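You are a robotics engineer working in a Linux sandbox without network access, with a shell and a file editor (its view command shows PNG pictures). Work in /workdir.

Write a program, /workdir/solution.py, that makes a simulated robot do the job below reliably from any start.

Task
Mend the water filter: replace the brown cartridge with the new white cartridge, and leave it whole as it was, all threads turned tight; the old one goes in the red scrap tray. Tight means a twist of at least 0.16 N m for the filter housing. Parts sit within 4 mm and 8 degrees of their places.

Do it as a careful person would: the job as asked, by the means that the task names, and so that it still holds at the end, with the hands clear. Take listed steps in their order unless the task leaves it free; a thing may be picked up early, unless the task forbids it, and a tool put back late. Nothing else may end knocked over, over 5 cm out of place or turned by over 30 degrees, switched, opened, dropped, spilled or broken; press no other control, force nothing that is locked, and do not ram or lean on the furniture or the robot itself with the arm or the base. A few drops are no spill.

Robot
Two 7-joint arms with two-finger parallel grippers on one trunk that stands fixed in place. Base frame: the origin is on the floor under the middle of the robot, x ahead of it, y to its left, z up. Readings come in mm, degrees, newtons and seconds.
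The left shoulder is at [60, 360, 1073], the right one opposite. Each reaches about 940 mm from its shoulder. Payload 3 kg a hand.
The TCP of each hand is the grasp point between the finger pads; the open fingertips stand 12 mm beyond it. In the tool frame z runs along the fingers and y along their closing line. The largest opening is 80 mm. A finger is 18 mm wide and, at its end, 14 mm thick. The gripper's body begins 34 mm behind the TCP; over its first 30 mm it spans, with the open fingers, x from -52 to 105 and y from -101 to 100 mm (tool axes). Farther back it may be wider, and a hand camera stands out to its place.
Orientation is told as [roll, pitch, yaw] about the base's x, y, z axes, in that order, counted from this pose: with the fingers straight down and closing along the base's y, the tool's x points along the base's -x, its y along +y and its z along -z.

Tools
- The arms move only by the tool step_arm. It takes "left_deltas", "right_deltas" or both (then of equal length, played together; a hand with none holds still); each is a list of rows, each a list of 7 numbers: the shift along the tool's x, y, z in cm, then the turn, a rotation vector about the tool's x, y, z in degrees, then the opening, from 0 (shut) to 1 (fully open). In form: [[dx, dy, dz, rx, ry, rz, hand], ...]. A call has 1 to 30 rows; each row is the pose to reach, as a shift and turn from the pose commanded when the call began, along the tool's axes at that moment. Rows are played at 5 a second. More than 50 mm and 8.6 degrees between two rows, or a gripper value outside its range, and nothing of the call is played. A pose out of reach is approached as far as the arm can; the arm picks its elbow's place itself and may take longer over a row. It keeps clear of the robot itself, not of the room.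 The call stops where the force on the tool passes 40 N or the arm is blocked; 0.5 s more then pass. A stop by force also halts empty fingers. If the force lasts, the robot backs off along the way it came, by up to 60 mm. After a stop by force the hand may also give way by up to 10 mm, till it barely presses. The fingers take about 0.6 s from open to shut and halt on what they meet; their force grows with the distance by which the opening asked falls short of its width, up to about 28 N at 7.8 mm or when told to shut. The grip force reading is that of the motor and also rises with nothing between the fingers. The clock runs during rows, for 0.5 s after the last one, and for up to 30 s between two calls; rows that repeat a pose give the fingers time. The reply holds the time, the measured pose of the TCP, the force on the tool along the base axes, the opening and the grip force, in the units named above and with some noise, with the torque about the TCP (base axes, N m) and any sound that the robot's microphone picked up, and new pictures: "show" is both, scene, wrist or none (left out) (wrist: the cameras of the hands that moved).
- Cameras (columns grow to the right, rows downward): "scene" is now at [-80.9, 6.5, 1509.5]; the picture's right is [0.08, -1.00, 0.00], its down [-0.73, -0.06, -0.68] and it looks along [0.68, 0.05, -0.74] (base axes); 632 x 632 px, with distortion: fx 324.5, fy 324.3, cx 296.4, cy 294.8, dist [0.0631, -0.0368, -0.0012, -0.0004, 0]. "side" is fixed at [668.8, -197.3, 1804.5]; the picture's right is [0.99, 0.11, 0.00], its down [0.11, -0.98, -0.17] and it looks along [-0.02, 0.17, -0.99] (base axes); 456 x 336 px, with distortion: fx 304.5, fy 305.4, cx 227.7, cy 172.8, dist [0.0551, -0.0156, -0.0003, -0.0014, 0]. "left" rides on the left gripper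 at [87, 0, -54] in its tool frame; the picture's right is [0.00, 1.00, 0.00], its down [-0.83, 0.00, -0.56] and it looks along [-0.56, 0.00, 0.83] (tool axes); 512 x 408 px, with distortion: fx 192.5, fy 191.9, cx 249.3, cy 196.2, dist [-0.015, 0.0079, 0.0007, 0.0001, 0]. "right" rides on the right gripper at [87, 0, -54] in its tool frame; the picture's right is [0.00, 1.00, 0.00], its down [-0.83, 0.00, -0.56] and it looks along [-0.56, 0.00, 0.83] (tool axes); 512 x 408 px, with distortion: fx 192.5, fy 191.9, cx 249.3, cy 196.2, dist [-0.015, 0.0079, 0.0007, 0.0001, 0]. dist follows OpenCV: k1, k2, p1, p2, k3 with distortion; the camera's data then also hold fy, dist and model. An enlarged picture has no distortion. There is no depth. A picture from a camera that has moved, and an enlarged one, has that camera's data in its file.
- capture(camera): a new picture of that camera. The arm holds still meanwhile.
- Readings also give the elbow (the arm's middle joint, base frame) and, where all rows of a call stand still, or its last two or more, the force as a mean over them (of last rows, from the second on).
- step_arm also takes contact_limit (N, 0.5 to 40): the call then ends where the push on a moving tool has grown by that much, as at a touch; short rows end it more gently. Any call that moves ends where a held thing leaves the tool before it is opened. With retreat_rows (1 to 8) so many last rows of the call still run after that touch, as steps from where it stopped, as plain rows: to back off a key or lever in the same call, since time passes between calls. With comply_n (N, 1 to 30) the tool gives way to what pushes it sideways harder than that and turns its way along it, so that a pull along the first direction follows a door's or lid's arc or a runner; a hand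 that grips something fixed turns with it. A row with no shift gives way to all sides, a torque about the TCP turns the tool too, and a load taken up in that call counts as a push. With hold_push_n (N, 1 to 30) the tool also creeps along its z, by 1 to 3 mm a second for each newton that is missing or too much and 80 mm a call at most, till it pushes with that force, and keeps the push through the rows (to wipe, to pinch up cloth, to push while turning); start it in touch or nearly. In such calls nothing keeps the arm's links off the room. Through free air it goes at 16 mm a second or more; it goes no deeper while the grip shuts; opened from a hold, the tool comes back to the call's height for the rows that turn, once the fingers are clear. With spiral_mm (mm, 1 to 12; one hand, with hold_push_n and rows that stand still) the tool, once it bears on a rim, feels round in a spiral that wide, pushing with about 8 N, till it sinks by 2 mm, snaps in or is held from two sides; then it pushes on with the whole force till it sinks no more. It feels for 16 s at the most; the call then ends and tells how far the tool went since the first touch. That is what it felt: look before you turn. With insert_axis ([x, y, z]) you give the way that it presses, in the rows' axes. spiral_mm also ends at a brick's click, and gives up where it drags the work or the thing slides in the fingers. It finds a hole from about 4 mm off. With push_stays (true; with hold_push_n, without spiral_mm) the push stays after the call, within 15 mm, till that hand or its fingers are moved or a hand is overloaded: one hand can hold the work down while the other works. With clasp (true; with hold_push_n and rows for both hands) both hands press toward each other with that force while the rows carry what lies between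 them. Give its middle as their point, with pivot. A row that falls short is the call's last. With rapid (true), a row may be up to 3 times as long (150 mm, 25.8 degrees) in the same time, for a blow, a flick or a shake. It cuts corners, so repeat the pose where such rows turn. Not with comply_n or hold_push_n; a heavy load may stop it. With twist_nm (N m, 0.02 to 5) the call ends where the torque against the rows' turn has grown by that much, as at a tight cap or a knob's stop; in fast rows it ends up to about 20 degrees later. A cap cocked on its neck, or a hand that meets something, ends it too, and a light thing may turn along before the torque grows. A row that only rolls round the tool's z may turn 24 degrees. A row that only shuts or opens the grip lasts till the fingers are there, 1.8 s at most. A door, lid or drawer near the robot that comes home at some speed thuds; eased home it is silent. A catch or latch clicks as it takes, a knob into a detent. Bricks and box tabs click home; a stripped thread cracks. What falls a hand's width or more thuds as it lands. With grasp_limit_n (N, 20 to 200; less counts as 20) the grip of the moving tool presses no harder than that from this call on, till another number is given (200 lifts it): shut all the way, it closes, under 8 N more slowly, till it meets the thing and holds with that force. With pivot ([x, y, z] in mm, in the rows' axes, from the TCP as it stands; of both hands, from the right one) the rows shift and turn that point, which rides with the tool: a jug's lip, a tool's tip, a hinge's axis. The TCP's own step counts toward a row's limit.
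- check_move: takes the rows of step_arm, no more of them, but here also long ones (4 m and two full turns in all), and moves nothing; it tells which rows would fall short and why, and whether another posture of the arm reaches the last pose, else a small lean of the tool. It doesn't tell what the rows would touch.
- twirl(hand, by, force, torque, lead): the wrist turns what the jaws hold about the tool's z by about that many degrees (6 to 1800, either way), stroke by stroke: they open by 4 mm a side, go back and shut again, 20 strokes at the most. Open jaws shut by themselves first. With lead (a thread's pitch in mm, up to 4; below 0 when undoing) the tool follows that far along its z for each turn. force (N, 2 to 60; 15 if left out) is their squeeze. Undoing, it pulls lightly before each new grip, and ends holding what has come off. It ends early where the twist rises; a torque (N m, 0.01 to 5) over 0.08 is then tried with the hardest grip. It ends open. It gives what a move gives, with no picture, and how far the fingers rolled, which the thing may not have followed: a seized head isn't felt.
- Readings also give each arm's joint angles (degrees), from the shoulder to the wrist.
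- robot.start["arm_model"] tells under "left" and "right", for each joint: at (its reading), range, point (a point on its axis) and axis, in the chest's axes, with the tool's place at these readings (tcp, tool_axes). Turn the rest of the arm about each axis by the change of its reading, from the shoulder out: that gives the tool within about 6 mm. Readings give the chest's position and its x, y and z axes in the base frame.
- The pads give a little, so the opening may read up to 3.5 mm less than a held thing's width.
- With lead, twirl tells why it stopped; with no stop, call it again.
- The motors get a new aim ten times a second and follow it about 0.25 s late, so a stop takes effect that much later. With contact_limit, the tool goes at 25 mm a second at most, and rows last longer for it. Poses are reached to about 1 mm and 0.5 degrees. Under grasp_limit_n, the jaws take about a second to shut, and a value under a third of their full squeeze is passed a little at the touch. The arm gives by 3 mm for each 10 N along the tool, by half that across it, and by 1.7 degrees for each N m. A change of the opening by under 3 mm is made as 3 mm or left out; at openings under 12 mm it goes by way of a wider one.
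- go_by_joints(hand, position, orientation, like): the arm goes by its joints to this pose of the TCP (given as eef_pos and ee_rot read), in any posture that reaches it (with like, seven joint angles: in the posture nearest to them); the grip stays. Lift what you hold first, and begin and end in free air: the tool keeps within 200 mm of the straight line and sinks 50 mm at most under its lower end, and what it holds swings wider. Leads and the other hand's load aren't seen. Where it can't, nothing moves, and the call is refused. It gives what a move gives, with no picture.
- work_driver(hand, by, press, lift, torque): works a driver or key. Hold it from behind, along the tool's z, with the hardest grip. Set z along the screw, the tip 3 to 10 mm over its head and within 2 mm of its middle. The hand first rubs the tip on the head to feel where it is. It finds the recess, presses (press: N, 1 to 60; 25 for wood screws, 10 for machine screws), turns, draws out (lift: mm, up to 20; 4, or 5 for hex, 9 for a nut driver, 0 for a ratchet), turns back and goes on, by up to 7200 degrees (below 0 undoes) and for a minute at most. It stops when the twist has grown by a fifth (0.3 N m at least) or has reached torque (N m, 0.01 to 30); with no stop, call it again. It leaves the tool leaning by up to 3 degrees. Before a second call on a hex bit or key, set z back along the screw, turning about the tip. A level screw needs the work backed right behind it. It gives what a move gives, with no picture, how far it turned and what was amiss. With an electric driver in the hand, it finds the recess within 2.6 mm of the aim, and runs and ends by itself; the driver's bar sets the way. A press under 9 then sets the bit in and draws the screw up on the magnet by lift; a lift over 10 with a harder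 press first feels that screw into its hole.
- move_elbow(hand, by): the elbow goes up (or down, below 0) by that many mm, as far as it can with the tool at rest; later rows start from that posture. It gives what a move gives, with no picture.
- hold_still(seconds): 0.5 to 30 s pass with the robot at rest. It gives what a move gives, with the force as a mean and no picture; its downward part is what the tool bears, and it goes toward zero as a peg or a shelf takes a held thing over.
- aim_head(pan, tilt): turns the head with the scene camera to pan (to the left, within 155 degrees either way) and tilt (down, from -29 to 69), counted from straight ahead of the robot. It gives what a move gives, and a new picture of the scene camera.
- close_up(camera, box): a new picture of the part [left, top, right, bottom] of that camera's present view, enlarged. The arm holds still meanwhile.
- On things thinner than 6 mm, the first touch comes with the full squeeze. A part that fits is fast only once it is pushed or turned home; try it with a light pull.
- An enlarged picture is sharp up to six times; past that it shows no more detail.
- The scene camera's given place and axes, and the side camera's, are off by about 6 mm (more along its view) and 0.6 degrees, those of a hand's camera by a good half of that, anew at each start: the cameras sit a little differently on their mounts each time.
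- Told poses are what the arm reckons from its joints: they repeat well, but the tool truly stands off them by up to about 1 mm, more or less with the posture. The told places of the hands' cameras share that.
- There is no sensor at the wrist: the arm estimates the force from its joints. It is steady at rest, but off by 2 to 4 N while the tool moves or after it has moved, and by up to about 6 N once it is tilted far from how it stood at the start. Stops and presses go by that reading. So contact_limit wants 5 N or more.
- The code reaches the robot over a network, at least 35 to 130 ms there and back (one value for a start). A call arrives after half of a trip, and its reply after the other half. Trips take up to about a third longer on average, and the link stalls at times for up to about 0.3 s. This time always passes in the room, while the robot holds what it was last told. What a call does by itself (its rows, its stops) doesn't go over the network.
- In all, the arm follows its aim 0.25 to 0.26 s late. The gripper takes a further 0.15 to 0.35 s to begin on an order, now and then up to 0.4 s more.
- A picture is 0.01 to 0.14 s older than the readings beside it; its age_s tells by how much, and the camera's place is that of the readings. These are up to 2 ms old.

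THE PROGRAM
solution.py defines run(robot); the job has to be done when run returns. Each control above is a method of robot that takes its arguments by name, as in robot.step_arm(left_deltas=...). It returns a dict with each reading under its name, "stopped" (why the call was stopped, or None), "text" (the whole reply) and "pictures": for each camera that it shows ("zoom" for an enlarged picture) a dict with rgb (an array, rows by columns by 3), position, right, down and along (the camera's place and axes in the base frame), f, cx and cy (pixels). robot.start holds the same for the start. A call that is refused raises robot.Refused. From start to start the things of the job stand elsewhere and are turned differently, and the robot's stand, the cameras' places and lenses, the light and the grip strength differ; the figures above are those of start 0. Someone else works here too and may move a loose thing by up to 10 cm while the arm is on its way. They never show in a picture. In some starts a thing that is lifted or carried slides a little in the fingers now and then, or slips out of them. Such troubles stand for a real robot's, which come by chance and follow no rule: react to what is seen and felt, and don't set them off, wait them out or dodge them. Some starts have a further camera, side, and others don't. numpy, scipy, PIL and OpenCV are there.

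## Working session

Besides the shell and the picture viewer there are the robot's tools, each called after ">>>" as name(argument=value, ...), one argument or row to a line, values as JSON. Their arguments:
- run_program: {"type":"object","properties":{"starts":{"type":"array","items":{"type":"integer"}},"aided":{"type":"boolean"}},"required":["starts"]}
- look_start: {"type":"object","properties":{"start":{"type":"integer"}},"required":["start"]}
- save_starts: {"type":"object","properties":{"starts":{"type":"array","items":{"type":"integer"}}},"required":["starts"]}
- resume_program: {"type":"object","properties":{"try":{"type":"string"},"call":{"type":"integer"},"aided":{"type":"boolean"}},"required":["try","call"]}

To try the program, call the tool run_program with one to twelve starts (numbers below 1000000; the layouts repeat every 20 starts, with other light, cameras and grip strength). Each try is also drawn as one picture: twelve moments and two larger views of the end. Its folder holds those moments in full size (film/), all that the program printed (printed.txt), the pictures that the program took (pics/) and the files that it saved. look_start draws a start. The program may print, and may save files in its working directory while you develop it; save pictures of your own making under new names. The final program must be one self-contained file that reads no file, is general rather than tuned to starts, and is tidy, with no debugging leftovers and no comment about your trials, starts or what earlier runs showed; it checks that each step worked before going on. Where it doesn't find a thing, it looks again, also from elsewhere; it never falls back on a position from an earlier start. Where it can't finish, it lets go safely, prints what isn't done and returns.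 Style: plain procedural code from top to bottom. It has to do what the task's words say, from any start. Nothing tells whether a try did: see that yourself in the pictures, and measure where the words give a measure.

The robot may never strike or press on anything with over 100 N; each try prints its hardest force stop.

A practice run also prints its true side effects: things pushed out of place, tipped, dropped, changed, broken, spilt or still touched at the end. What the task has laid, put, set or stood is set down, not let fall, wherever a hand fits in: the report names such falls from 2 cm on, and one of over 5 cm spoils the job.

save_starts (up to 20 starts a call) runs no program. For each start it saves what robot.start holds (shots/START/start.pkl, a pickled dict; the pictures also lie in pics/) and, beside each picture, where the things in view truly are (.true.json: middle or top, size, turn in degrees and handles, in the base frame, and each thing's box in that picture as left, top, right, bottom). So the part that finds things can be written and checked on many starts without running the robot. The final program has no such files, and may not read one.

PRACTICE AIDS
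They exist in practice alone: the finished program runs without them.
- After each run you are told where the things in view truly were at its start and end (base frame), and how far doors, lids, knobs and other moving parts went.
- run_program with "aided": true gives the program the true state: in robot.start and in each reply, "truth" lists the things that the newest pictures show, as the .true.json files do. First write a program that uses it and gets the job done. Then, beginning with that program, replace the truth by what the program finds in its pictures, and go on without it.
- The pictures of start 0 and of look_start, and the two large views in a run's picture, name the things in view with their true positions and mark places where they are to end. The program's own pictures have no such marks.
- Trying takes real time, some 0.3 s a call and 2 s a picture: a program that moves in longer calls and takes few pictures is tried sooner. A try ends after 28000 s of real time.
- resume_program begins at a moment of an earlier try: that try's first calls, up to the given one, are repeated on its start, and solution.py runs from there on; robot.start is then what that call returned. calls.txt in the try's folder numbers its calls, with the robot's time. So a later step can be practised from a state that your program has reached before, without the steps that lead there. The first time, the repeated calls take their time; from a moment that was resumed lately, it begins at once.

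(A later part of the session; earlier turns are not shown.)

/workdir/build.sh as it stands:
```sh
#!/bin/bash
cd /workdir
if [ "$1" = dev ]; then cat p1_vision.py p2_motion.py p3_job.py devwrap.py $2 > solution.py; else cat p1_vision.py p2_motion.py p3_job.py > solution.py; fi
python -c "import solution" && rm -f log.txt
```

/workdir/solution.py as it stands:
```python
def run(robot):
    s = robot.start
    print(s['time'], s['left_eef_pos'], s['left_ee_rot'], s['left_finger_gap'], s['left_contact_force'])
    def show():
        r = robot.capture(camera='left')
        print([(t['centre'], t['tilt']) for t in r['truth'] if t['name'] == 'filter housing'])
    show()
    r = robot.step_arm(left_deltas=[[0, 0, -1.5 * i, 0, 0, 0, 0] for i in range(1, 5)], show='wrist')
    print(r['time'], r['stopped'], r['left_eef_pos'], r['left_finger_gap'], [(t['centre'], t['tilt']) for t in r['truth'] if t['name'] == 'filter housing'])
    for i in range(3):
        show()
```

```bash
cd /workdir && cat p1_vision.py
```

```text
"""Mends the water filter.

The left hand unscrews the housing, stands it on the table and moves the stopper to the new cartridge. The right hand
stands the old cartridge in the red tray. The left hand seats the new one, puts the housing back and screws it tight.
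Lengths are in mm and angles in degrees. The dict rig holds the robot and all that is known of the scene.
"""
import cv2
import numpy as np
from scipy.optimize import least_squares
from scipy.spatial.transform import Rotation

UP = np.array([0.0, 0.0, 1.0])
TABLE = 750.0
TRAY_FLOOR = TABLE + 4.0
SEAT = TABLE + 31.0

# The parts are round. Heights count along the axis from the part's top, in mm.
# rims:  (radius, height, flat end that it borders: 1 top / -1 bottom / 0 none, 1 if it borders the side)
# paint: (radius, height, flat end that it lies on, 1 if it lies on the side, 1 has the part's colour / -1 has not)
# rests: (lean in degrees, height of the top) for each way in which it can rest on a flat top
# width, depth: the grip's opening, and how far under the top it grips
HOUSING = {
    'length': 141.0, 'radius': 31.0, 'width': 56.0, 'depth': 24.0, 'colour': 'blue', 'rests': [(0, 141), (91, 28.6)],
    'rims': [(28.6, 0, 1, 1), (17.7, 0, 1, 0), (28.5, -30.7, 0, 1), (31, -141, -1, 1)],
    'paint': [(23, 0, 1, 0, 1), (28.5, -10, 0, 1, 1), (28.5, -26, 0, 1, 1), (31, -136, 0, 1, 1), (36, 0, 1, 0, -1)]}
CARTRIDGE = {
    'length': 115.0, 'radius': 20.5, 'width': 41.5, 'depth': 28.0, 'colour': 'blue', 'rests': [(0, 115), (90, 20.5)],
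    'rims': [(20.5, 0, 1, 1), (7, 0, 1, 0), (20.5, -7.5, 0, 1), (20.5, -115, -1, 1), (7, -115, -1, 0)],
    'paint': [(14, 0, 1, 0, 1), (20.5, -3.5, 0, 1, 1), (20.5, -22, 0, 1, -1), (20.5, -90, 0, 1, -1),
              (20.5, -111.5, 0, 1, 1), (14, -115, -1, 0, 1), (28, 0, 1, 0, -1)]}
PLUGGED = {
    'length': 115.0, 'radius': 20.5, 'width': 41.5, 'depth': 12.0, 'colour': 'blue', 'rests': [(0, 115), (90, 20.5)],
    'rims': [(20.5, 0, 1, 1), (15.4, 4, 1, 1), (7.8, 18.7, 1, 1), (20.5, -7.5, 0, 1), (20.5, -115, -1, 1)],
    'paint': [(18.3, 0, 0, 1, 1), (20.5, -3.5, 0, 1, 1), (20.5, -22, 0, 1, -1), (20.5, -90, 0, 1, -1),
              (20.5, -111.5, 0, 1, 1), (8.5, 11, 0, 1, -1), (28, 0, 1, 0, -1)]}
STOPPER = {
    'length': 30.5, 'radius': 15.4, 'width': 17.0, 'depth': 1.5,
    'rims': [(7.8, 0, 1, 1), (15.4, -14.5, 0, 1), (15.4, -18.5, -1, 1)], 'paint': []}
COLLAR = {
    'length': 0.0, 'radius': 28.5, 'colour': 'dark',
    'rims': [(28.5, -0.3, 0, 1), (27.9, 5.5, 0, 1), (26.8, 13.5, 0, 1), (22.7, 12, 0, 1)],
    'paint': [(28.2, 2.6, 0, 1, 1), (32, 0, 0, 1, -1), (27.3, 9.5, 0, 1, -1)]}
# Outlines from the filter's seat, x toward the tap.
BASE_OUTLINE = [(-57, -55, -3), (105, -55, -3), (105, 55, -3), (-57, 55, -3), (-57, -55, -3)]
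TAP_OUTLINE = [(85, 0, 8), (85, 0, 40), (85, 0, 70), (94, 0, 89), (115, 0, 96), (136, 0, 89), (145, 0, 70)]
# The red tray's rim from the middle of its floor.
TRAY_OUTLINE = [(-80, -55, 31), (80, -55, 31), (80, 55, 31), (-80, 55, 31), (-80, -55, 31)]


# ---- Seeing ----

def unit(v):
    return v / np.maximum(np.linalg.norm(v, axis=-1, keepdims=True), 1e-9)


def turned(degrees):
    return Rotation.from_rotvec(degrees, degrees=True).as_matrix()


def lean(up):
    """By how much an axis is off the vertical."""
    return np.degrees(np.arccos(np.clip(up[2], -1, 1)))


def make_view(picture, mount=(0, 0, 0, 0, 0, 0)):
    """A picture as a pinhole view, with the camera's place put right by its mount error."""
    rgb = np.ascontiguousarray(picture['rgb'])
    f, centre = float(picture['f']), np.array([picture['cx'], picture['cy']], float)
    if picture.get('dist') is not None:
        plain = np.array([[f, 0, centre[0]], [0, f, centre[1]], [0, 0, 1]])
        lens = plain.copy()
        lens[1, 1] = picture.get('fy', f)
        rgb = cv2.undistort(rgb, lens, np.array(picture['dist'], float), None, plain)
    axes = Rotation.from_matrix(np.column_stack([picture[k] for k in ('right', 'down', 'along')])).as_matrix()
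    mount = np.array(mount, float)
    view = {'rgb': rgb, 'f': f, 'centre': centre,
            'eye': np.array(picture['position'], float) + axes @ mount[:3], 'axes': axes @ turned(mount[3:])}

    logs = np.log(cv2.GaussianBlur(rgb.astype(np.float32), (0, 0), 1.1) + 10)
    gx, gy = (cv2.Sobel(logs, cv2.CV_32F, i, 1 - i) / 8 for i in (1, 0))
    energy = (gx * gx + gy * gy).sum(2)
    view['logs'] = logs
    view['grain'] = max(float(np.sqrt(np.percentile(energy, 35))), 0.003)
    view['edges'] = (np.dstack([(gx * gx - gy * gy).sum(2), 2 * (gx * gy).sum(2)])
                     / (energy + (0.015 + 2 * view['grain']) ** 2)[..., None])
    bright = logs[..., 1] >= np.percentile(logs[..., 1], 70)
    view['tint'] = logs - logs[..., 1:2] - np.median((logs - logs[..., 1:2])[bright], axis=0)
    view['blue'] = np.clip((view['tint'][..., 2] - 0.08) / 0.14, 0, 1)
    view['dark'] = np.clip(np.percentile(logs[..., 1], 85) - logs[..., 1] - 0.8, 0, 1)
    return view


def pixels(view, points):
    d = (points - view['eye']) @ view['axes']
    return view['centre'] + view['f'] * d[..., :2] / np.maximum(d[..., 2:], 1.0)


def on_level(view, uv, height):
    """Where the rays through these pixels meet a level plane."""
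    rays = np.concatenate([(uv - view['centre']) / view['f'], np.ones_like(uv[..., :1])], -1) @ view['axes'].T
    return view['eye'] + rays * (height - view['eye'][2]) / np.minimum(rays[..., 2:], -1e-3)


def lookup(image, uv):
    """The image's values at these pixels; zero outside it."""
    flat = uv.reshape(-1, 2).astype(np.float32)
    padded = np.concatenate([flat, np.zeros((-len(flat) % 1024, 2), np.float32)]).reshape(-1, 1024, 2)
    values = cv2.remap(image, padded, None, cv2.INTER_LINEAR)
    return values.reshape((-1,) + image.shape[2:])[:len(flat)].reshape(uv.shape[:-1] + image.shape[2:])


def circles(view, rows, tops, ups, count):
    """For N poses, points round each row's circle: place, pixel, outward direction in the picture, and if seen."""
    rows = np.array(rows, float)
    radius, height, end, side = (rows[None, :, None, i] for i in range(4))
    to_eye = view['eye'] - tops
    over = (to_eye * ups).sum(1)
    toward = to_eye - ups * over[:, None]
    away = np.linalg.norm(toward, axis=1)
    toward = unit(toward + 1e-6)
    across = np.cross(ups, toward)
    angle = np.linspace(0, 2 * np.pi, count, endpoint=False)
    cos, sin = np.cos(angle)[None, :, None], np.sin(angle)[None, :, None]
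    radial = (cos * toward[:, None] + sin * across[:, None])[:, None]
    tangent = (cos * across[:, None] - sin * toward[:, None])[:, None]
    points = tops[:, None, None] + height[..., None] * ups[:, None, None] + radius[..., None] * radial
    uv = pixels(view, points)
    normal = unit(pixels(view, points + 0.5 * tangent) - uv)[..., ::-1] * (1, -1)
    side_seen = (side > 0) & (away[:, None, None] * np.cos(angle) > radius + 0.05 * away[:, None, None])
    end_seen = end * (over[:, None, None] - height) > 0.1 * away[:, None, None]
    return points, uv, normal, side_seen | end_seen


def edge_match(edges, uv, normal):
    """1 where a clear edge runs across this direction, -1 where one runs along it, 0 where there is none."""
    field, nx, ny = lookup(edges, uv), normal[..., 0], normal[..., 1]
    return field[..., 0] * (nx ** 2 - ny ** 2) + field[..., 1] * 2 * nx * ny


def pose_scores(view, part, tops, ups, slack):
    """How well the part matches the picture at each pose (0 to about 1), when it may be off by slack mm."""
    reach = np.median(np.linalg.norm(tops - view['eye'], axis=1))
    blur = max(0.5 * slack * view['f'] / reach, 0.7)
    edges = cv2.GaussianBlur(view['edges'], (0, 0), blur) * max(1.0, blur / 2.0)
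    scores = []
    for i in range(0, len(tops), 3000):
        chunk = tops[i:i + 3000], ups[i:i + 3000]
        _, uv, normal, seen = circles(view, part['rims'], *chunk, 24)
        score = (edge_match(edges, uv, normal) * seen).sum((1, 2)) / np.maximum(seen.sum((1, 2)), 1)
        if part['paint']:
            _, uv, _, seen = circles(view, part['paint'], *chunk, 12)
            colour = lookup(view[part['colour']], uv)
            wanted = np.array(part['paint'])[None, :, None, 4] > 0
            hit, miss = ((colour * w).sum((1, 2)) / np.maximum(w.sum((1, 2)), 1)
                         for w in (seen & wanted, seen & ~wanted))
            score = np.maximum(score, 0) * (0.25 + 0.75 * np.clip(hit - 0.7 * miss, 0, 1))
        scores.append(score)
    return np.concatenate(scores)


def fit_pose(view, part, top, up, freedom):
    """Moves a nearly right pose onto the rims in the picture.

    Each row of freedom is a shift (mm) and a turn about the top (degrees) by which the pose may well be off.
    Gives the top, the axis and the share of the rims that lies on edges.
    """
    def moved(x):
        change = x @ freedom
        return top + change[:3], turned(change[3:])

    x, share = np.zeros(len(freedom)), 0.0
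    for width in (6.0, 4.0, 2.5):
        origin, turn = moved(x)
        points, uv, normal, seen = circles(view, part['rims'], origin[None], (turn @ up)[None], 72)
        points, uv, normal = points[seen], uv[seen], normal[seen]
        steps = np.arange(-8, 8.1, 0.5)
        profile = lookup(view['logs'], uv[:, None] + steps[None, :, None] * normal[:, None])
        slope = 2 * np.linalg.norm(np.gradient(profile, axis=1), axis=2)
        peak = np.zeros(slope.shape, bool)
        peak[:, 2:-2] = (slope[:, 2:-2] >= slope[:, 1:-3]) & (slope[:, 2:-2] > slope[:, 3:-1])
        best = (peak * np.sqrt(slope) * np.exp(-(steps / width) ** 2)).argmax(1)
        index = np.arange(len(best))
        good = peak[index, best] & (slope[index, best] > 0.006 + 2.2 * view['grain']) & (profile.min((1, 2)) > 0)
        if good.sum() < 12:
            return top, up, 0.0
        around = np.clip(best[:, None] + np.arange(-2, 3), 0, len(steps) - 1)
        weight = slope[index[:, None], around] ** 4 + 1e-12
        offset = (weight * steps[around]).sum(1) / weight.sum(1)
        found, normal, model = (uv + offset[:, None] * normal)[good], normal[good], (points[good] - origin) @ turn

        def misfit(x):
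            origin, turn = moved(x)
            return np.append(((pixels(view, origin + model @ turn.T) - found) * normal).sum(1), 0.7 * x)

        result = least_squares(misfit, x, loss='cauchy', f_scale=0.3 * width, max_nfev=25)
        x = result.x
        share = float((np.abs(result.fun[:-len(x)]) < 1.3).sum() / len(good))
    origin, turn = moved(x)
    return origin, turn @ up, share


def grid(*ranges):
    return np.stack(np.meshgrid(*ranges, indexing='ij'), -1).reshape(-1, len(ranges))


def span(half, step):
    n = int(np.ceil(half / step))
    return np.arange(-n, n + 1) * step


def fit_standing(view, part, guess, reach, rise=0.0):
    """An upright part within reach (sideways) and rise (up or down) of a guess: top, axis and the fit's share."""
    top = np.array(guess, float)
    for half, height, step in ((reach, rise, 2.0), (2.0, min(rise, 2.0), 0.7)):
        tops = top + grid(span(half, step), span(half, step), span(height, step))
        top = tops[pose_scores(view, part, tops, np.tile(UP, (len(tops), 1)), step).argmax()]
    return fit_pose(view, part, top, UP, np.diag([3, 3, rise, 0, 0, 0])[:3])


def fit_free(view, part, top, up):
    """A part that may lean or lie, near a guess: its top, its axis and the fit's share."""
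    scatter = np.random.default_rng(0).normal(size=(2, 3000, 3))
    for spread in (5, 4, 3, 2, 1.4, 1):
        tops = top + spread * scatter[0]
        ups = unit(tops - (top - part['length'] * up + spread * scatter[1]))
        best = np.argsort(-pose_scores(view, part, tops, ups, spread))[:10]
        top, up = tops[best].mean(0), unit(ups[best].mean(0))
    return fit_pose(view, part, top, up, 3 * np.eye(6))


def plainest(fits):
    """Of fits with ever more freedom, the first that is about as good as the best."""
    return next(fit for fit in fits if fit[2] > max(other[2] for other in fits) - 0.1)


def fit_mount(pictures, part, guess):
    """A hand camera's mount error, from its pictures of one upright part: the error, the part's top, the misfit."""
    told = [make_view(picture) for picture in pictures]
    x = np.concatenate([np.zeros(6), guess])
    for reach, rise in ((14, 10), (2, 2)):
        seen = []
        for picture in pictures:
            view = make_view(picture, x[:6])
            top, _, share = fit_standing(view, part, x[6:], reach, rise)
            seen.append((top - view['eye']) @ view['axes'] if share > 0.35 else None)
        if sum(q is not None for q in seen) < 3:
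            return np.zeros(6), guess, np.inf

        def misfit(x):
            errors = []
            for view, q in zip(told, seen):
                if q is not None:
                    e = ((x[6:] - view['eye']) @ view['axes'] - x[:3]) @ turned(x[3:6]) - q
                    errors.append(e - 0.6 * unit(q) * (e @ unit(q)))
            return np.concatenate(errors + [0.2 * x[:3] / 4, 0.2 * x[3:6] / 0.4, [0.2 * (x[8] - guess[2]) / 0.5]])

        result = least_squares(misfit, x, loss='soft_l1', f_scale=0.4)
        x = result.x
    return x[:6], x[6:], float(np.abs(result.fun[:-7]).max())


def search_standing(view, part, centre, half):
    """The best match for an upright part within a level rectangle round a guess of its top: the top and its score."""
    tops = centre + grid(span(half[0], 5), span(half[1], 5), [0])
    scores = pose_scores(view, part, tops, np.tile(UP, (len(tops), 1)), 5)
    return tops[scores.argmax()], scores.max()


def search_anyhow(view, part, spots):
    """The best match for a part that stands or lies with its middle over one of these spots: top, axis and score."""
    coloured = cv2.dilate(view[part['colour']], np.ones((5, 5)))
    tops, ups = [], []
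    for tilt, height in part['rests']:
        for yaw in range(0, 360, 12 if tilt else 360):
            up = turned([0, 0, yaw]) @ turned([0, tilt, 0]) @ UP
            top = spots + 0.5 * part['length'] * up * (1, 1, 0) + height * UP
            tops.append(top[lookup(coloured, pixels(view, top)) > 0.5] if tilt else top)
            ups.append(np.tile(up, (len(tops[-1]), 1)))
    tops, ups = np.vstack(tops), np.vstack(ups)
    scores = pose_scores(view, part, tops, ups, 5)
    return tops[scores.argmax()], ups[scores.argmax()], scores.max()


def match_outline(view, lines, origin, tries, slack):
    """The best of these level shifts and turns (x, y, yaw) for a thing with straight edges: its origin and x axis."""
    starts, steps = np.vstack([line[:-1] for line in lines]), np.vstack([np.diff(line, axis=0) for line in lines])
    outline = starts + np.linspace(0.1, 0.9, 12)[:, None, None] * steps
    edges = cv2.GaussianBlur(view['edges'], (0, 0), slack * view['f'] / np.linalg.norm(origin - view['eye']))
    origins, turns = origin + tries * (1, 1, 0), turned(tries * (0, 0, 1))
    uv, ahead = (pixels(view, origins[:, None, None] + np.einsum('nij,abj->nabi', turns, points))
                 for points in (outline, outline + unit(steps)))
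    best = edge_match(edges, uv, unit(ahead - uv)[..., ::-1] * (1, -1)).mean((1, 2)).argmax()
    return origins[best], turns[best][:, 0]


def find_base(view, seat, half=0, yaws=range(0, 360, 2)):
    """The filter's base within half of a guess of its seat: the seat and the direction in which the tap stands."""
    return match_outline(view, [BASE_OUTLINE, TAP_OUTLINE], seat, grid(span(half, 4), span(half, 4), yaws), 3)


def find_red_tray(view):
    """The middle of the red tray's floor, or None."""
    red = ((view['tint'].sum(2) > 0.42) & (view['tint'][..., 0] > 0.35) & (view['logs'][..., 0] > 3.2)).astype(np.uint8)
    _, labels, stats, _ = cv2.connectedComponentsWithStats(cv2.morphologyEx(red, cv2.MORPH_OPEN, np.ones((3, 3))))
    for label in 1 + np.argsort(-stats[1:, cv2.CC_STAT_AREA])[:4]:
        uv = np.argwhere(labels == label)[:, ::-1].astype(float)
        box = cv2.boxPoints(cv2.minAreaRect(on_level(view, uv, TABLE + 19)[:, :2].astype(np.float32)))
        short, long = sorted((box[1] - box[0], box[2] - box[1]), key=np.linalg.norm)
        if 90 < np.linalg.norm(short) < 160 and 140 < np.linalg.norm(long) < 210:
            tries = grid(span(9, 1), span(9, 1), np.degrees(np.arctan2(long[1], long[0])) + span(4, 1))
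            return match_outline(view, [TRAY_OUTLINE], np.append(box.mean(0), TRAY_FLOOR), tries, 1.5)[0]
    return None


def bare_table(view, near):
    """Points of the table top, how far each lies from the nearest thing or edge, and from the table's sides."""
    xs, ys = np.arange(250, 1000, 4.0), np.arange(-640, 760, 4.0)
    points = grid(xs, ys, [TABLE]).reshape(len(xs), len(ys), 3)
    logs = lookup(view['logs'], pixels(view, points))
    slope = np.hypot(*(np.linalg.norm(g, axis=2) for g in np.gradient(logs, axis=(0, 1))))
    tint = lookup(view['tint'], pixels(view, points))
    plain = (slope < 0.03 + 2 * view['grain']) & (logs.min(2) > 1) & (np.abs(tint).max(2) < 0.35)
    room = 4 * cv2.distanceTransform(np.pad(plain, 1).astype(np.uint8), cv2.DIST_L2, 5)[1:-1, 1:-1]
    _, labels = cv2.connectedComponents((room > 14).astype(np.uint8))
    close = np.linalg.norm(points[..., :2] - near[:2], axis=2) < 200
    top = labels == 1 + np.bincount(labels[close], minlength=2)[1:].argmax()
    y = points[top][:, 1]
    return points[top], room[top], np.minimum(y - y.min(initial=ys[-1]), y.max(initial=ys[0]) - y) + 14


def fit_held(view, part, top, up, place, closing):
    """A part between the pads, which may have slid down or swung about their line: top, axis and the fit's share."""
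    fits = []
    for may_swing in (0, 1):
        near_top, near_up = top, up
        for slides, swing, step in ((np.arange(-10, 41, 2), 30, 2.0), (span(2, 0.7), 2, 0.7)):
            tries = grid(slides, span(1.4, 0.7), span(may_swing * swing, step))
            swings = turned(tries[:, 2:] * closing)
            tops = place + swings @ (near_top - place) - tries[:, :1] * UP + tries[:, 1:2] * closing
            scores = pose_scores(view, part, tops, swings @ near_up, step)
            best = (scores - 0.002 * np.linalg.norm(tries, axis=1)).argmax()
            near_top, near_up = tops[best], swings[best] @ near_up
        freedom = [[*UP, 0, 0, 0], [*closing, 0, 0, 0], [*np.cross(np.radians(closing), near_top - place), *closing]]
        fits.append(fit_pose(view, part, near_top, near_up, np.array(freedom)))
    if max(fit[2] for fit in fits) < 0.6:
        fits.append(fit_pose(view, part, *plainest(fits)[:2], 0.7 * np.eye(6)))
    return plainest(fits)
```

```bash
cd /workdir && ./build.sh && cmp solution.py final_v2.py; cat devwrap.py; cat fault1.py fault2.py; cat lg.sh; grep -l free_spot t*.py; ls runs | tail -8
```

```text
# ---------------------------------------------------------------- dev only
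import time as _time, pickle as _pickle
np.set_printoptions(suppress=True, linewidth=200, precision=1)
_T, _LAST, _N, _EL = {}, {}, [0], {}
_NAMES = {'housing': 'filter housing', 'stopper': 'cartridge stopper', 'old cartridge': 'brown cartridge', 'new cartridge': 'white cartridge'}
_LOG = open('log.txt', 'w')
_print = print
def print(*a):
    _print(*a); _log('>>', *a)
def _log(*a):
    _print('[%d]' % _N[0], *a, file=_LOG, flush=True)
_ask = ask
def ask(rig, control, **kw):
    _N[0] += 1
    if _N[0] > 1100: raise RuntimeError('watchdog')
    r = _ask(rig, control, **kw)
    for h, sg in SIDES.items():
        if h + '_elbow' in r: _EL[h] = max(_EL.get(h, 0), sg * r[h + '_elbow'][1])
    if r.get('stopped'): _log('  stop', r['time'], r['stopped'][:80])
    snd = [l for l in r['text'].split('\n') if 'sound' in l]
    if snd: _log('  sound', r['time'], snd)
    if r.get('pictures') and r.get('truth'):
        held = [_NAMES[h['name']] for h in rig['held'].values() if h]
        for t in r['truth']:
            if 'centre' not in t: continue
            n, c = t['name'], np.array(t['centre']); _T[n] = t
            if n in held or n == 'cartridge stopper' and 'white cartridge' in held: _LAST.pop(n, None); continue
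            if n in _LAST and np.linalg.norm(c - _LAST[n]) > (10 if n == 'filter housing' else 3): _log('  MOVED', rig['now']['time'], n, _LAST[n], c, 'tilt', t['tilt'], 'yaw', t['yaw'])
            _LAST[n] = c
    return r
def _wrap(name, after):
    f = globals()[name]
    def g(*a, **k):
        r = f(*a, **k); after(r, *a, **k); return r
    globals()[name] = g
def _pname(p): return [k for k in ('HOUSING', 'CARTRIDGE', 'PLUGGED', 'STOPPER', 'COLLAR') if globals()[k] is p][0]
def _near(top):
    c = [np.array(t['centre']) for n, t in _T.items() if n in _NAMES.values()]
    return (top - min(c, key=lambda q: apart(q, top)))[:2] if c else ''
_quiet = [0]
def _a(r, view, part, guess, reach, rise=0):
    if not _quiet[0]: _log('  stand', _pname(part), r[0], 'd', r[0] - guess, 'share %.2f score %.2f' % (r[2], pose_scores(view, part, r[0][None], UP[None], 1)[0]), 'err', _near(r[0]))
_wrap('fit_standing', _a)
_fm = fit_mount
def fit_mount(*a):
    _quiet[0] = 1; r = _fm(*a); _quiet[0] = 0; _log('  mount', r[0], r[1], '%.2f' % r[2], 'err', _near(r[1])); return r
_wrap('search_standing', lambda r, view, part, *a: _log('  search', _pname(part), r[0], '%.2f' % r[1]))
def _a(r, view, part, top, up, place, y):
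    z = -UP; axes = np.column_stack([np.cross(y, z), y, z])
    _log('  hold', _pname(part), 'top', (r[0] - place) @ axes, 'tilt', np.degrees((r[1] @ axes)[:2]), 'share %.2f' % r[2], 'midz %.1f' % (r[0] - r[1] * part['length'] / 2)[2], 'true', [(t['centre'], t['tilt']) for n, t in _T.items() if n in _NAMES.values() and apart(np.array(t['centre']), place) < 20 and abs(t['centre'][2] - (r[0] - r[1] * part['length'] / 2)[2]) < 20][:1])
_wrap('fit_held', _a)
_wrap('find_base', lambda r, *a: _log('  base', r[0], '%.0f' % heading(r[1]), _T.get('water filter base', {}).get('yaw')))
_wrap('search_anyhow', lambda r, view, part, *a: _log('  anyhow', _pname(part), r[0], r[1], '%.2f' % r[2]))
_wrap('measure', lambda r, rig, hand, t: _log('  measure', r, _pname(t['part']), t['top'], 'lean %.0f' % lean(t['up']), 'err', _near((t['top'] + foot_of(t)) / 2)))
_wrap('fit_free', lambda r, view, part, *a: _log('    free', _pname(part), r[0], 'lean %.0f share %.2f' % (lean(r[1]), r[2])))
_wrap('free_spot', lambda r, *a: _log('  spot', r))
_wrap('over_red_tray', lambda r, *a: _log('  red', r, _T.get('red scrap tray', {}).get('centre')))
_wrap('grip', lambda r, rig, hand, name, *a: _log('  grip', name, rig['now']['time'], rig['now'][hand + '_finger_gap'], rig['now'][hand + '_eef_pos'], rig['now'][hand + '_contact_force']))
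_lg = let_go
def let_go(rig, hand, lost=False):
    n = rig['now']; h = rig['held'][hand]; p, a = tool_pose(rig, hand)
    if 'stroke' not in _state: _log('  let go', h['name'], n['time'], 'foot', p + a @ (h['top'] - h['part']['length'] * h['up']), n[hand + '_contact_force'], 'LOST' if lost else '')
    _state.discard('stroke')
    r = _lg(rig, hand, lost)
    if lost:
        ask(rig, 'hold_still', seconds=1.5); q = ask(rig, 'capture', camera=hand); q2 = ask(rig, 'capture', camera='scene')
        _log('  LOST state', [(t['name'][:9], t['centre'], t['tilt']) for n, t in _T.items() if n in _NAMES.values()])
    return r
_state = set()
def _a(r, rig, by, step, **k):
    _state.add('stroke'); _log('  turn %.0f went %.1f Tz %.2f' % (by, r, rig['now']['left_torque'][2]), rig['now']['left_contact_force'])
_wrap('turn_housing', _a)
_attempt = attempt
def attempt(rig, step):
    _log('==', STEPS[step], rig['now']['time'], 'wall %.0f' % (_time.time() - _t0))
    _pickle.dump(({k: v for k, v in rig.items() if k not in ('robot', 'now', 'done', 'tries')}, STEPS[step]), open('rig_%03d.pkl' % _N[0], 'wb'))
    _EL.clear(); _attempt(rig, step); _log('  elbow', _EL.get('left'), _EL.get('right'), np.round(rig['now']['left_joint angles']))
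_t0 = _time.time()
def _resume(robot, path):
    rig, what = _pickle.load(open('/workdir/runs/' + path, 'rb'))
    for t in [*rig['things'].values(), *[h for h in rig['held'].values() if h]]:
        t['part'] = [p for p in (HOUSING, CARTRIDGE, PLUGGED, STOPPER, COLLAR) if all(p.get(k) == t['part'].get(k) for k in ('length', 'depth'))][0]
    rig.update(robot=robot, tries=dict.fromkeys(STEPS, 0), now=dict(robot.start), done=set(list(STEPS)[:list(STEPS.values()).index(what)]))
    ask(rig, 'hold_still', seconds=0.5)
    return rig

# dev only: fault injection
_STARTS = {0: (584.3, 207.6, 1114.3), 1: (597.3, 192.0, 1141.1), 2: (661.6, 207.9, 1100.1), 3: (556.8, 230.2, 1107.3), 4: (487.7, 245.3, 1160.5), 5: (553.5, 305.4, 1097.1), 6: (442.7, 259.0, 1170.1), 7: (567.6, 357.0, 1171.6), 8: (570.5, 228.0, 1143.0), 9: (572.6, 335.0, 1127.5), 10: (607.6, 170.1, 1104.0), 11: (649.2, 247.6, 1122.9), 12: (449.4, 272.7, 1074.9), 13: (594.4, 276.3, 1147.8), 14: (570.3, 255.9, 1062.5), 15: (551.1, 383.5, 1122.8), 16: (543.2, 280.8, 1116.5), 17: (579.8, 329.8, 1156.3), 18: (521.8, 263.8, 1168.1), 19: (440.0, 319.0, 1078.3)}
_PLAN = {0: 'shift', 2: 'shift', 4: 'shift', 5: 'shift', 7: 'shift', 8: 'shift', 10: 'old cartridge', 11: 'old cartridge', 12: 'housing', 13: 'housing', 14: 'housing1', 15: 'new cartridge',
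         16: 'old cartridge', 17: 'housing', 18: 'housing1', 19: 'stopper', 1: 'shift', 3: 'shift', 6: 'shift', 9: 'shift'}
_F = {'seen': set()}
_run0 = run
def run(robot):
    k = min(_STARTS, key=lambda s: np.linalg.norm(np.subtract(_STARTS[s], robot.start['left_eef_pos'])))
    _F.update(plan=_PLAN[k], rng=np.random.default_rng(k + 100)); _log('>> plan', _F['plan'])
    _run0(robot)
_attempt1 = attempt
def attempt(rig, step):
    _F['step'] = step; _attempt1(rig, step)
_locate0 = locate
def locate(rig, hand, name, *a):
    key = (_F['step'], name)
    if _F['plan'] == 'shift' and key not in _F['seen'] and _F['rng'].random() < 0.7 and key != (move_stopper, 'x'):
        az = _F['rng'].uniform(0, 2 * np.pi); d = _F['rng'].uniform(15, 100) * np.array([np.cos(az), np.sin(az), 0])
        t = rig['things'][name]; s0 = seat(rig).copy()
        group = [q for q in rig['things'].values() if apart(q['top'], s0) < 20] if apart(t['top'], s0) < 20 else [t]
        for q in group: q['top'] = q['top'] + d
        _log('>> SHIFT', name, d)
    _F['seen'].add(key)
    return _locate0(rig, hand, name, *a)
_lift0 = lift
def lift(rig, hand, height):
    name = rig['held'][hand]['name'] + ('1' if _F['step'] is open_filter else '')
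    if name != _F['plan']: return _lift0(rig, hand, height)
    _F['plan'] = None
    if name == 'housing1':
        _lift0(rig, hand, height); spot = free_spot(rig, hand); go_over(rig, hand, *standing_pose(rig, hand, spot + 0.1 * UP + 5 * UP, 0))
    p, a = tool_pose(rig, hand); az = _F['rng'].uniform(0, 2 * np.pi); d = np.array([np.cos(az), np.sin(az), 0])
    reach(rig, hand, p + 38 * UP, a, step=15)
    reach(rig, hand, p + 38 * UP + (25 * d if name == 'stopper' else 0), turned(np.cross(UP, d) * (15 if name == 'stopper' else 24)) @ a, step=15)
    n = rig['held'][hand]['name']; load = load_of(rig, hand)
    let_go(rig, hand, lost=True); set_opening(rig, hand, 80)
    if n in rig['things']: rig['things'][n].update(up=UP, top=at_height(p, load['top'][2]))
    reach(rig, hand, p + 45 * UP, a, step=15)
    raise Trouble('INJECTED drop of ' + name)

# dev only: fault injection
_STARTS = {0: (584.3, 207.6, 1114.3), 1: (597.3, 192.0, 1141.1), 2: (661.6, 207.9, 1100.1), 3: (556.8, 230.2, 1107.3), 4: (487.7, 245.3, 1160.5), 5: (553.5, 305.4, 1097.1), 6: (442.7, 259.0, 1170.1), 7: (567.6, 357.0, 1171.6), 8: (570.5, 228.0, 1143.0), 9: (572.6, 335.0, 1127.5), 10: (607.6, 170.1, 1104.0), 11: (649.2, 247.6, 1122.9), 12: (449.4, 272.7, 1074.9), 13: (594.4, 276.3, 1147.8), 14: (570.3, 255.9, 1062.5), 15: (551.1, 383.5, 1122.8), 16: (543.2, 280.8, 1116.5), 17: (579.8, 329.8, 1156.3), 18: (521.8, 263.8, 1168.1), 19: (440.0, 319.0, 1078.3)}
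_PLAN = {0: ('housing1', 25), 3: ('housing1', 45), 4: ('housing', 30), 5: ('old cartridge', 30), 7: ('old cartridge', 40), 8: ('stopper', 10), 10: ('stopper', 22), 11: ('stopper', 35),
         2: ('shift', 0), 12: ('old cartridge', None), 16: ('old cartridge', None), 17: ('housing', None)}
_F = {'seen': set()}
_run0 = run
def run(robot):
    k = min(_STARTS, key=lambda s: np.linalg.norm(np.subtract(_STARTS[s], robot.start['left_eef_pos'])))
    _F.update(plan=_PLAN[k][0], h=_PLAN[k][1], rng=np.random.default_rng(k + 200)); _log('>> plan', _PLAN[k])
    _run0(robot)
_attempt1 = attempt
def attempt(rig, step):
    _F['step'] = step; _attempt1(rig, step)
_locate0 = locate
def locate(rig, hand, name, *a):
    key = (_F['step'], name)
    if _F['plan'] == 'shift' and key not in _F['seen'] and name == 'collar':
        az = _F['rng'].uniform(0, 2 * np.pi); d = _F['rng'].uniform(70, 100) * np.array([np.cos(az), np.sin(az), 0])
        t = rig['things'][name]; s0 = seat(rig).copy()
        group = [q for q in rig['things'].values() if apart(q['top'], s0) < 20] if apart(t['top'], s0) < 20 else [t]
        for q in group: q['top'] = q['top'] + d
        _log('>> SHIFT', name, d)
    _F['seen'].add(key)
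    return _locate0(rig, hand, name, *a)
_lift0 = lift
def lift(rig, hand, height):
    name = rig['held'][hand]['name'] + ('1' if _F['step'] is open_filter else '')
    if name != _F['plan']: return _lift0(rig, hand, height)
    _F['plan'] = None
    if _F['h']:
        p, a = tool_pose(rig, hand); reach(rig, hand, p + _F['h'] * UP, a, step=15); let_go(rig, hand, lost=True)
        raise Trouble('INJECTED drop of ' + name)
    if name == 'housing1':
        _lift0(rig, hand, height); spot = free_spot(rig, hand); go_over(rig, hand, *standing_pose(rig, hand, spot + 0.1 * UP + 5 * UP, 0))
    p, a = tool_pose(rig, hand); az = _F['rng'].uniform(0, 2 * np.pi); d = np.array([np.cos(az), np.sin(az), 0])
    reach(rig, hand, p + 38 * UP, a, step=15)
    reach(rig, hand, p + 38 * UP + (25 * d if name == 'stopper' else 0), turned(np.cross(UP, d) * (15 if name == 'stopper' else 24)) @ a, step=15)
    n = rig['held'][hand]['name']; load = load_of(rig, hand)
    let_go(rig, hand, lost=True); set_opening(rig, hand, 80)
    if n in rig['things']: rig['things'][n].update(up=UP, top=at_height(p, load['top'][2]))
    reach(rig, hand, p + 45 * UP, a, step=15)
    raise Trouble('INJECTED drop of ' + name)
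#!/bin/bash
# short digest of a run's log
for d in "$@"; do echo "#### $d"; grep -E ">>|MOVED|LOST|sound|left the tool|mount" $d/log.txt | cut -c1-170
echo -n "  min shares: "; for p in HOUSING CARTRIDGE PLUGGED COLLAR; do echo -n "$p $(grep "stand $p" $d/log.txt | grep -o 'share [0-9.]*' | cut -d' ' -f2 | sort | head -1) "; done; echo
echo -n "  holds: "; grep " hold " $d/log.txt | sed -E 's/.*hold (...).* top \[ *[-0-9.]+ +([-0-9.]+) +([-0-9.]+) *\] tilt \[ *([-0-9.]+).*share ([0-9.]+).*/\1 \3 t\4 s\5;/' | tr '\n' ' '; echo
echo -n "  lag/Tz: "; grep "turn 3 went" $d/log.txt | awk '{l+=3-$5; printf "%.1f/%s ",l,$7}' | tr ' ' '\n' | tail -14 | tr '\n' ' '; echo " n=$(grep -c 'turn 3 went' $d/log.txt)"; done
t21.py
034_start667855
034_start678977
034_start690099
034_start701221
034_start712342
034_start723464
035_start600123
036_start600123
```

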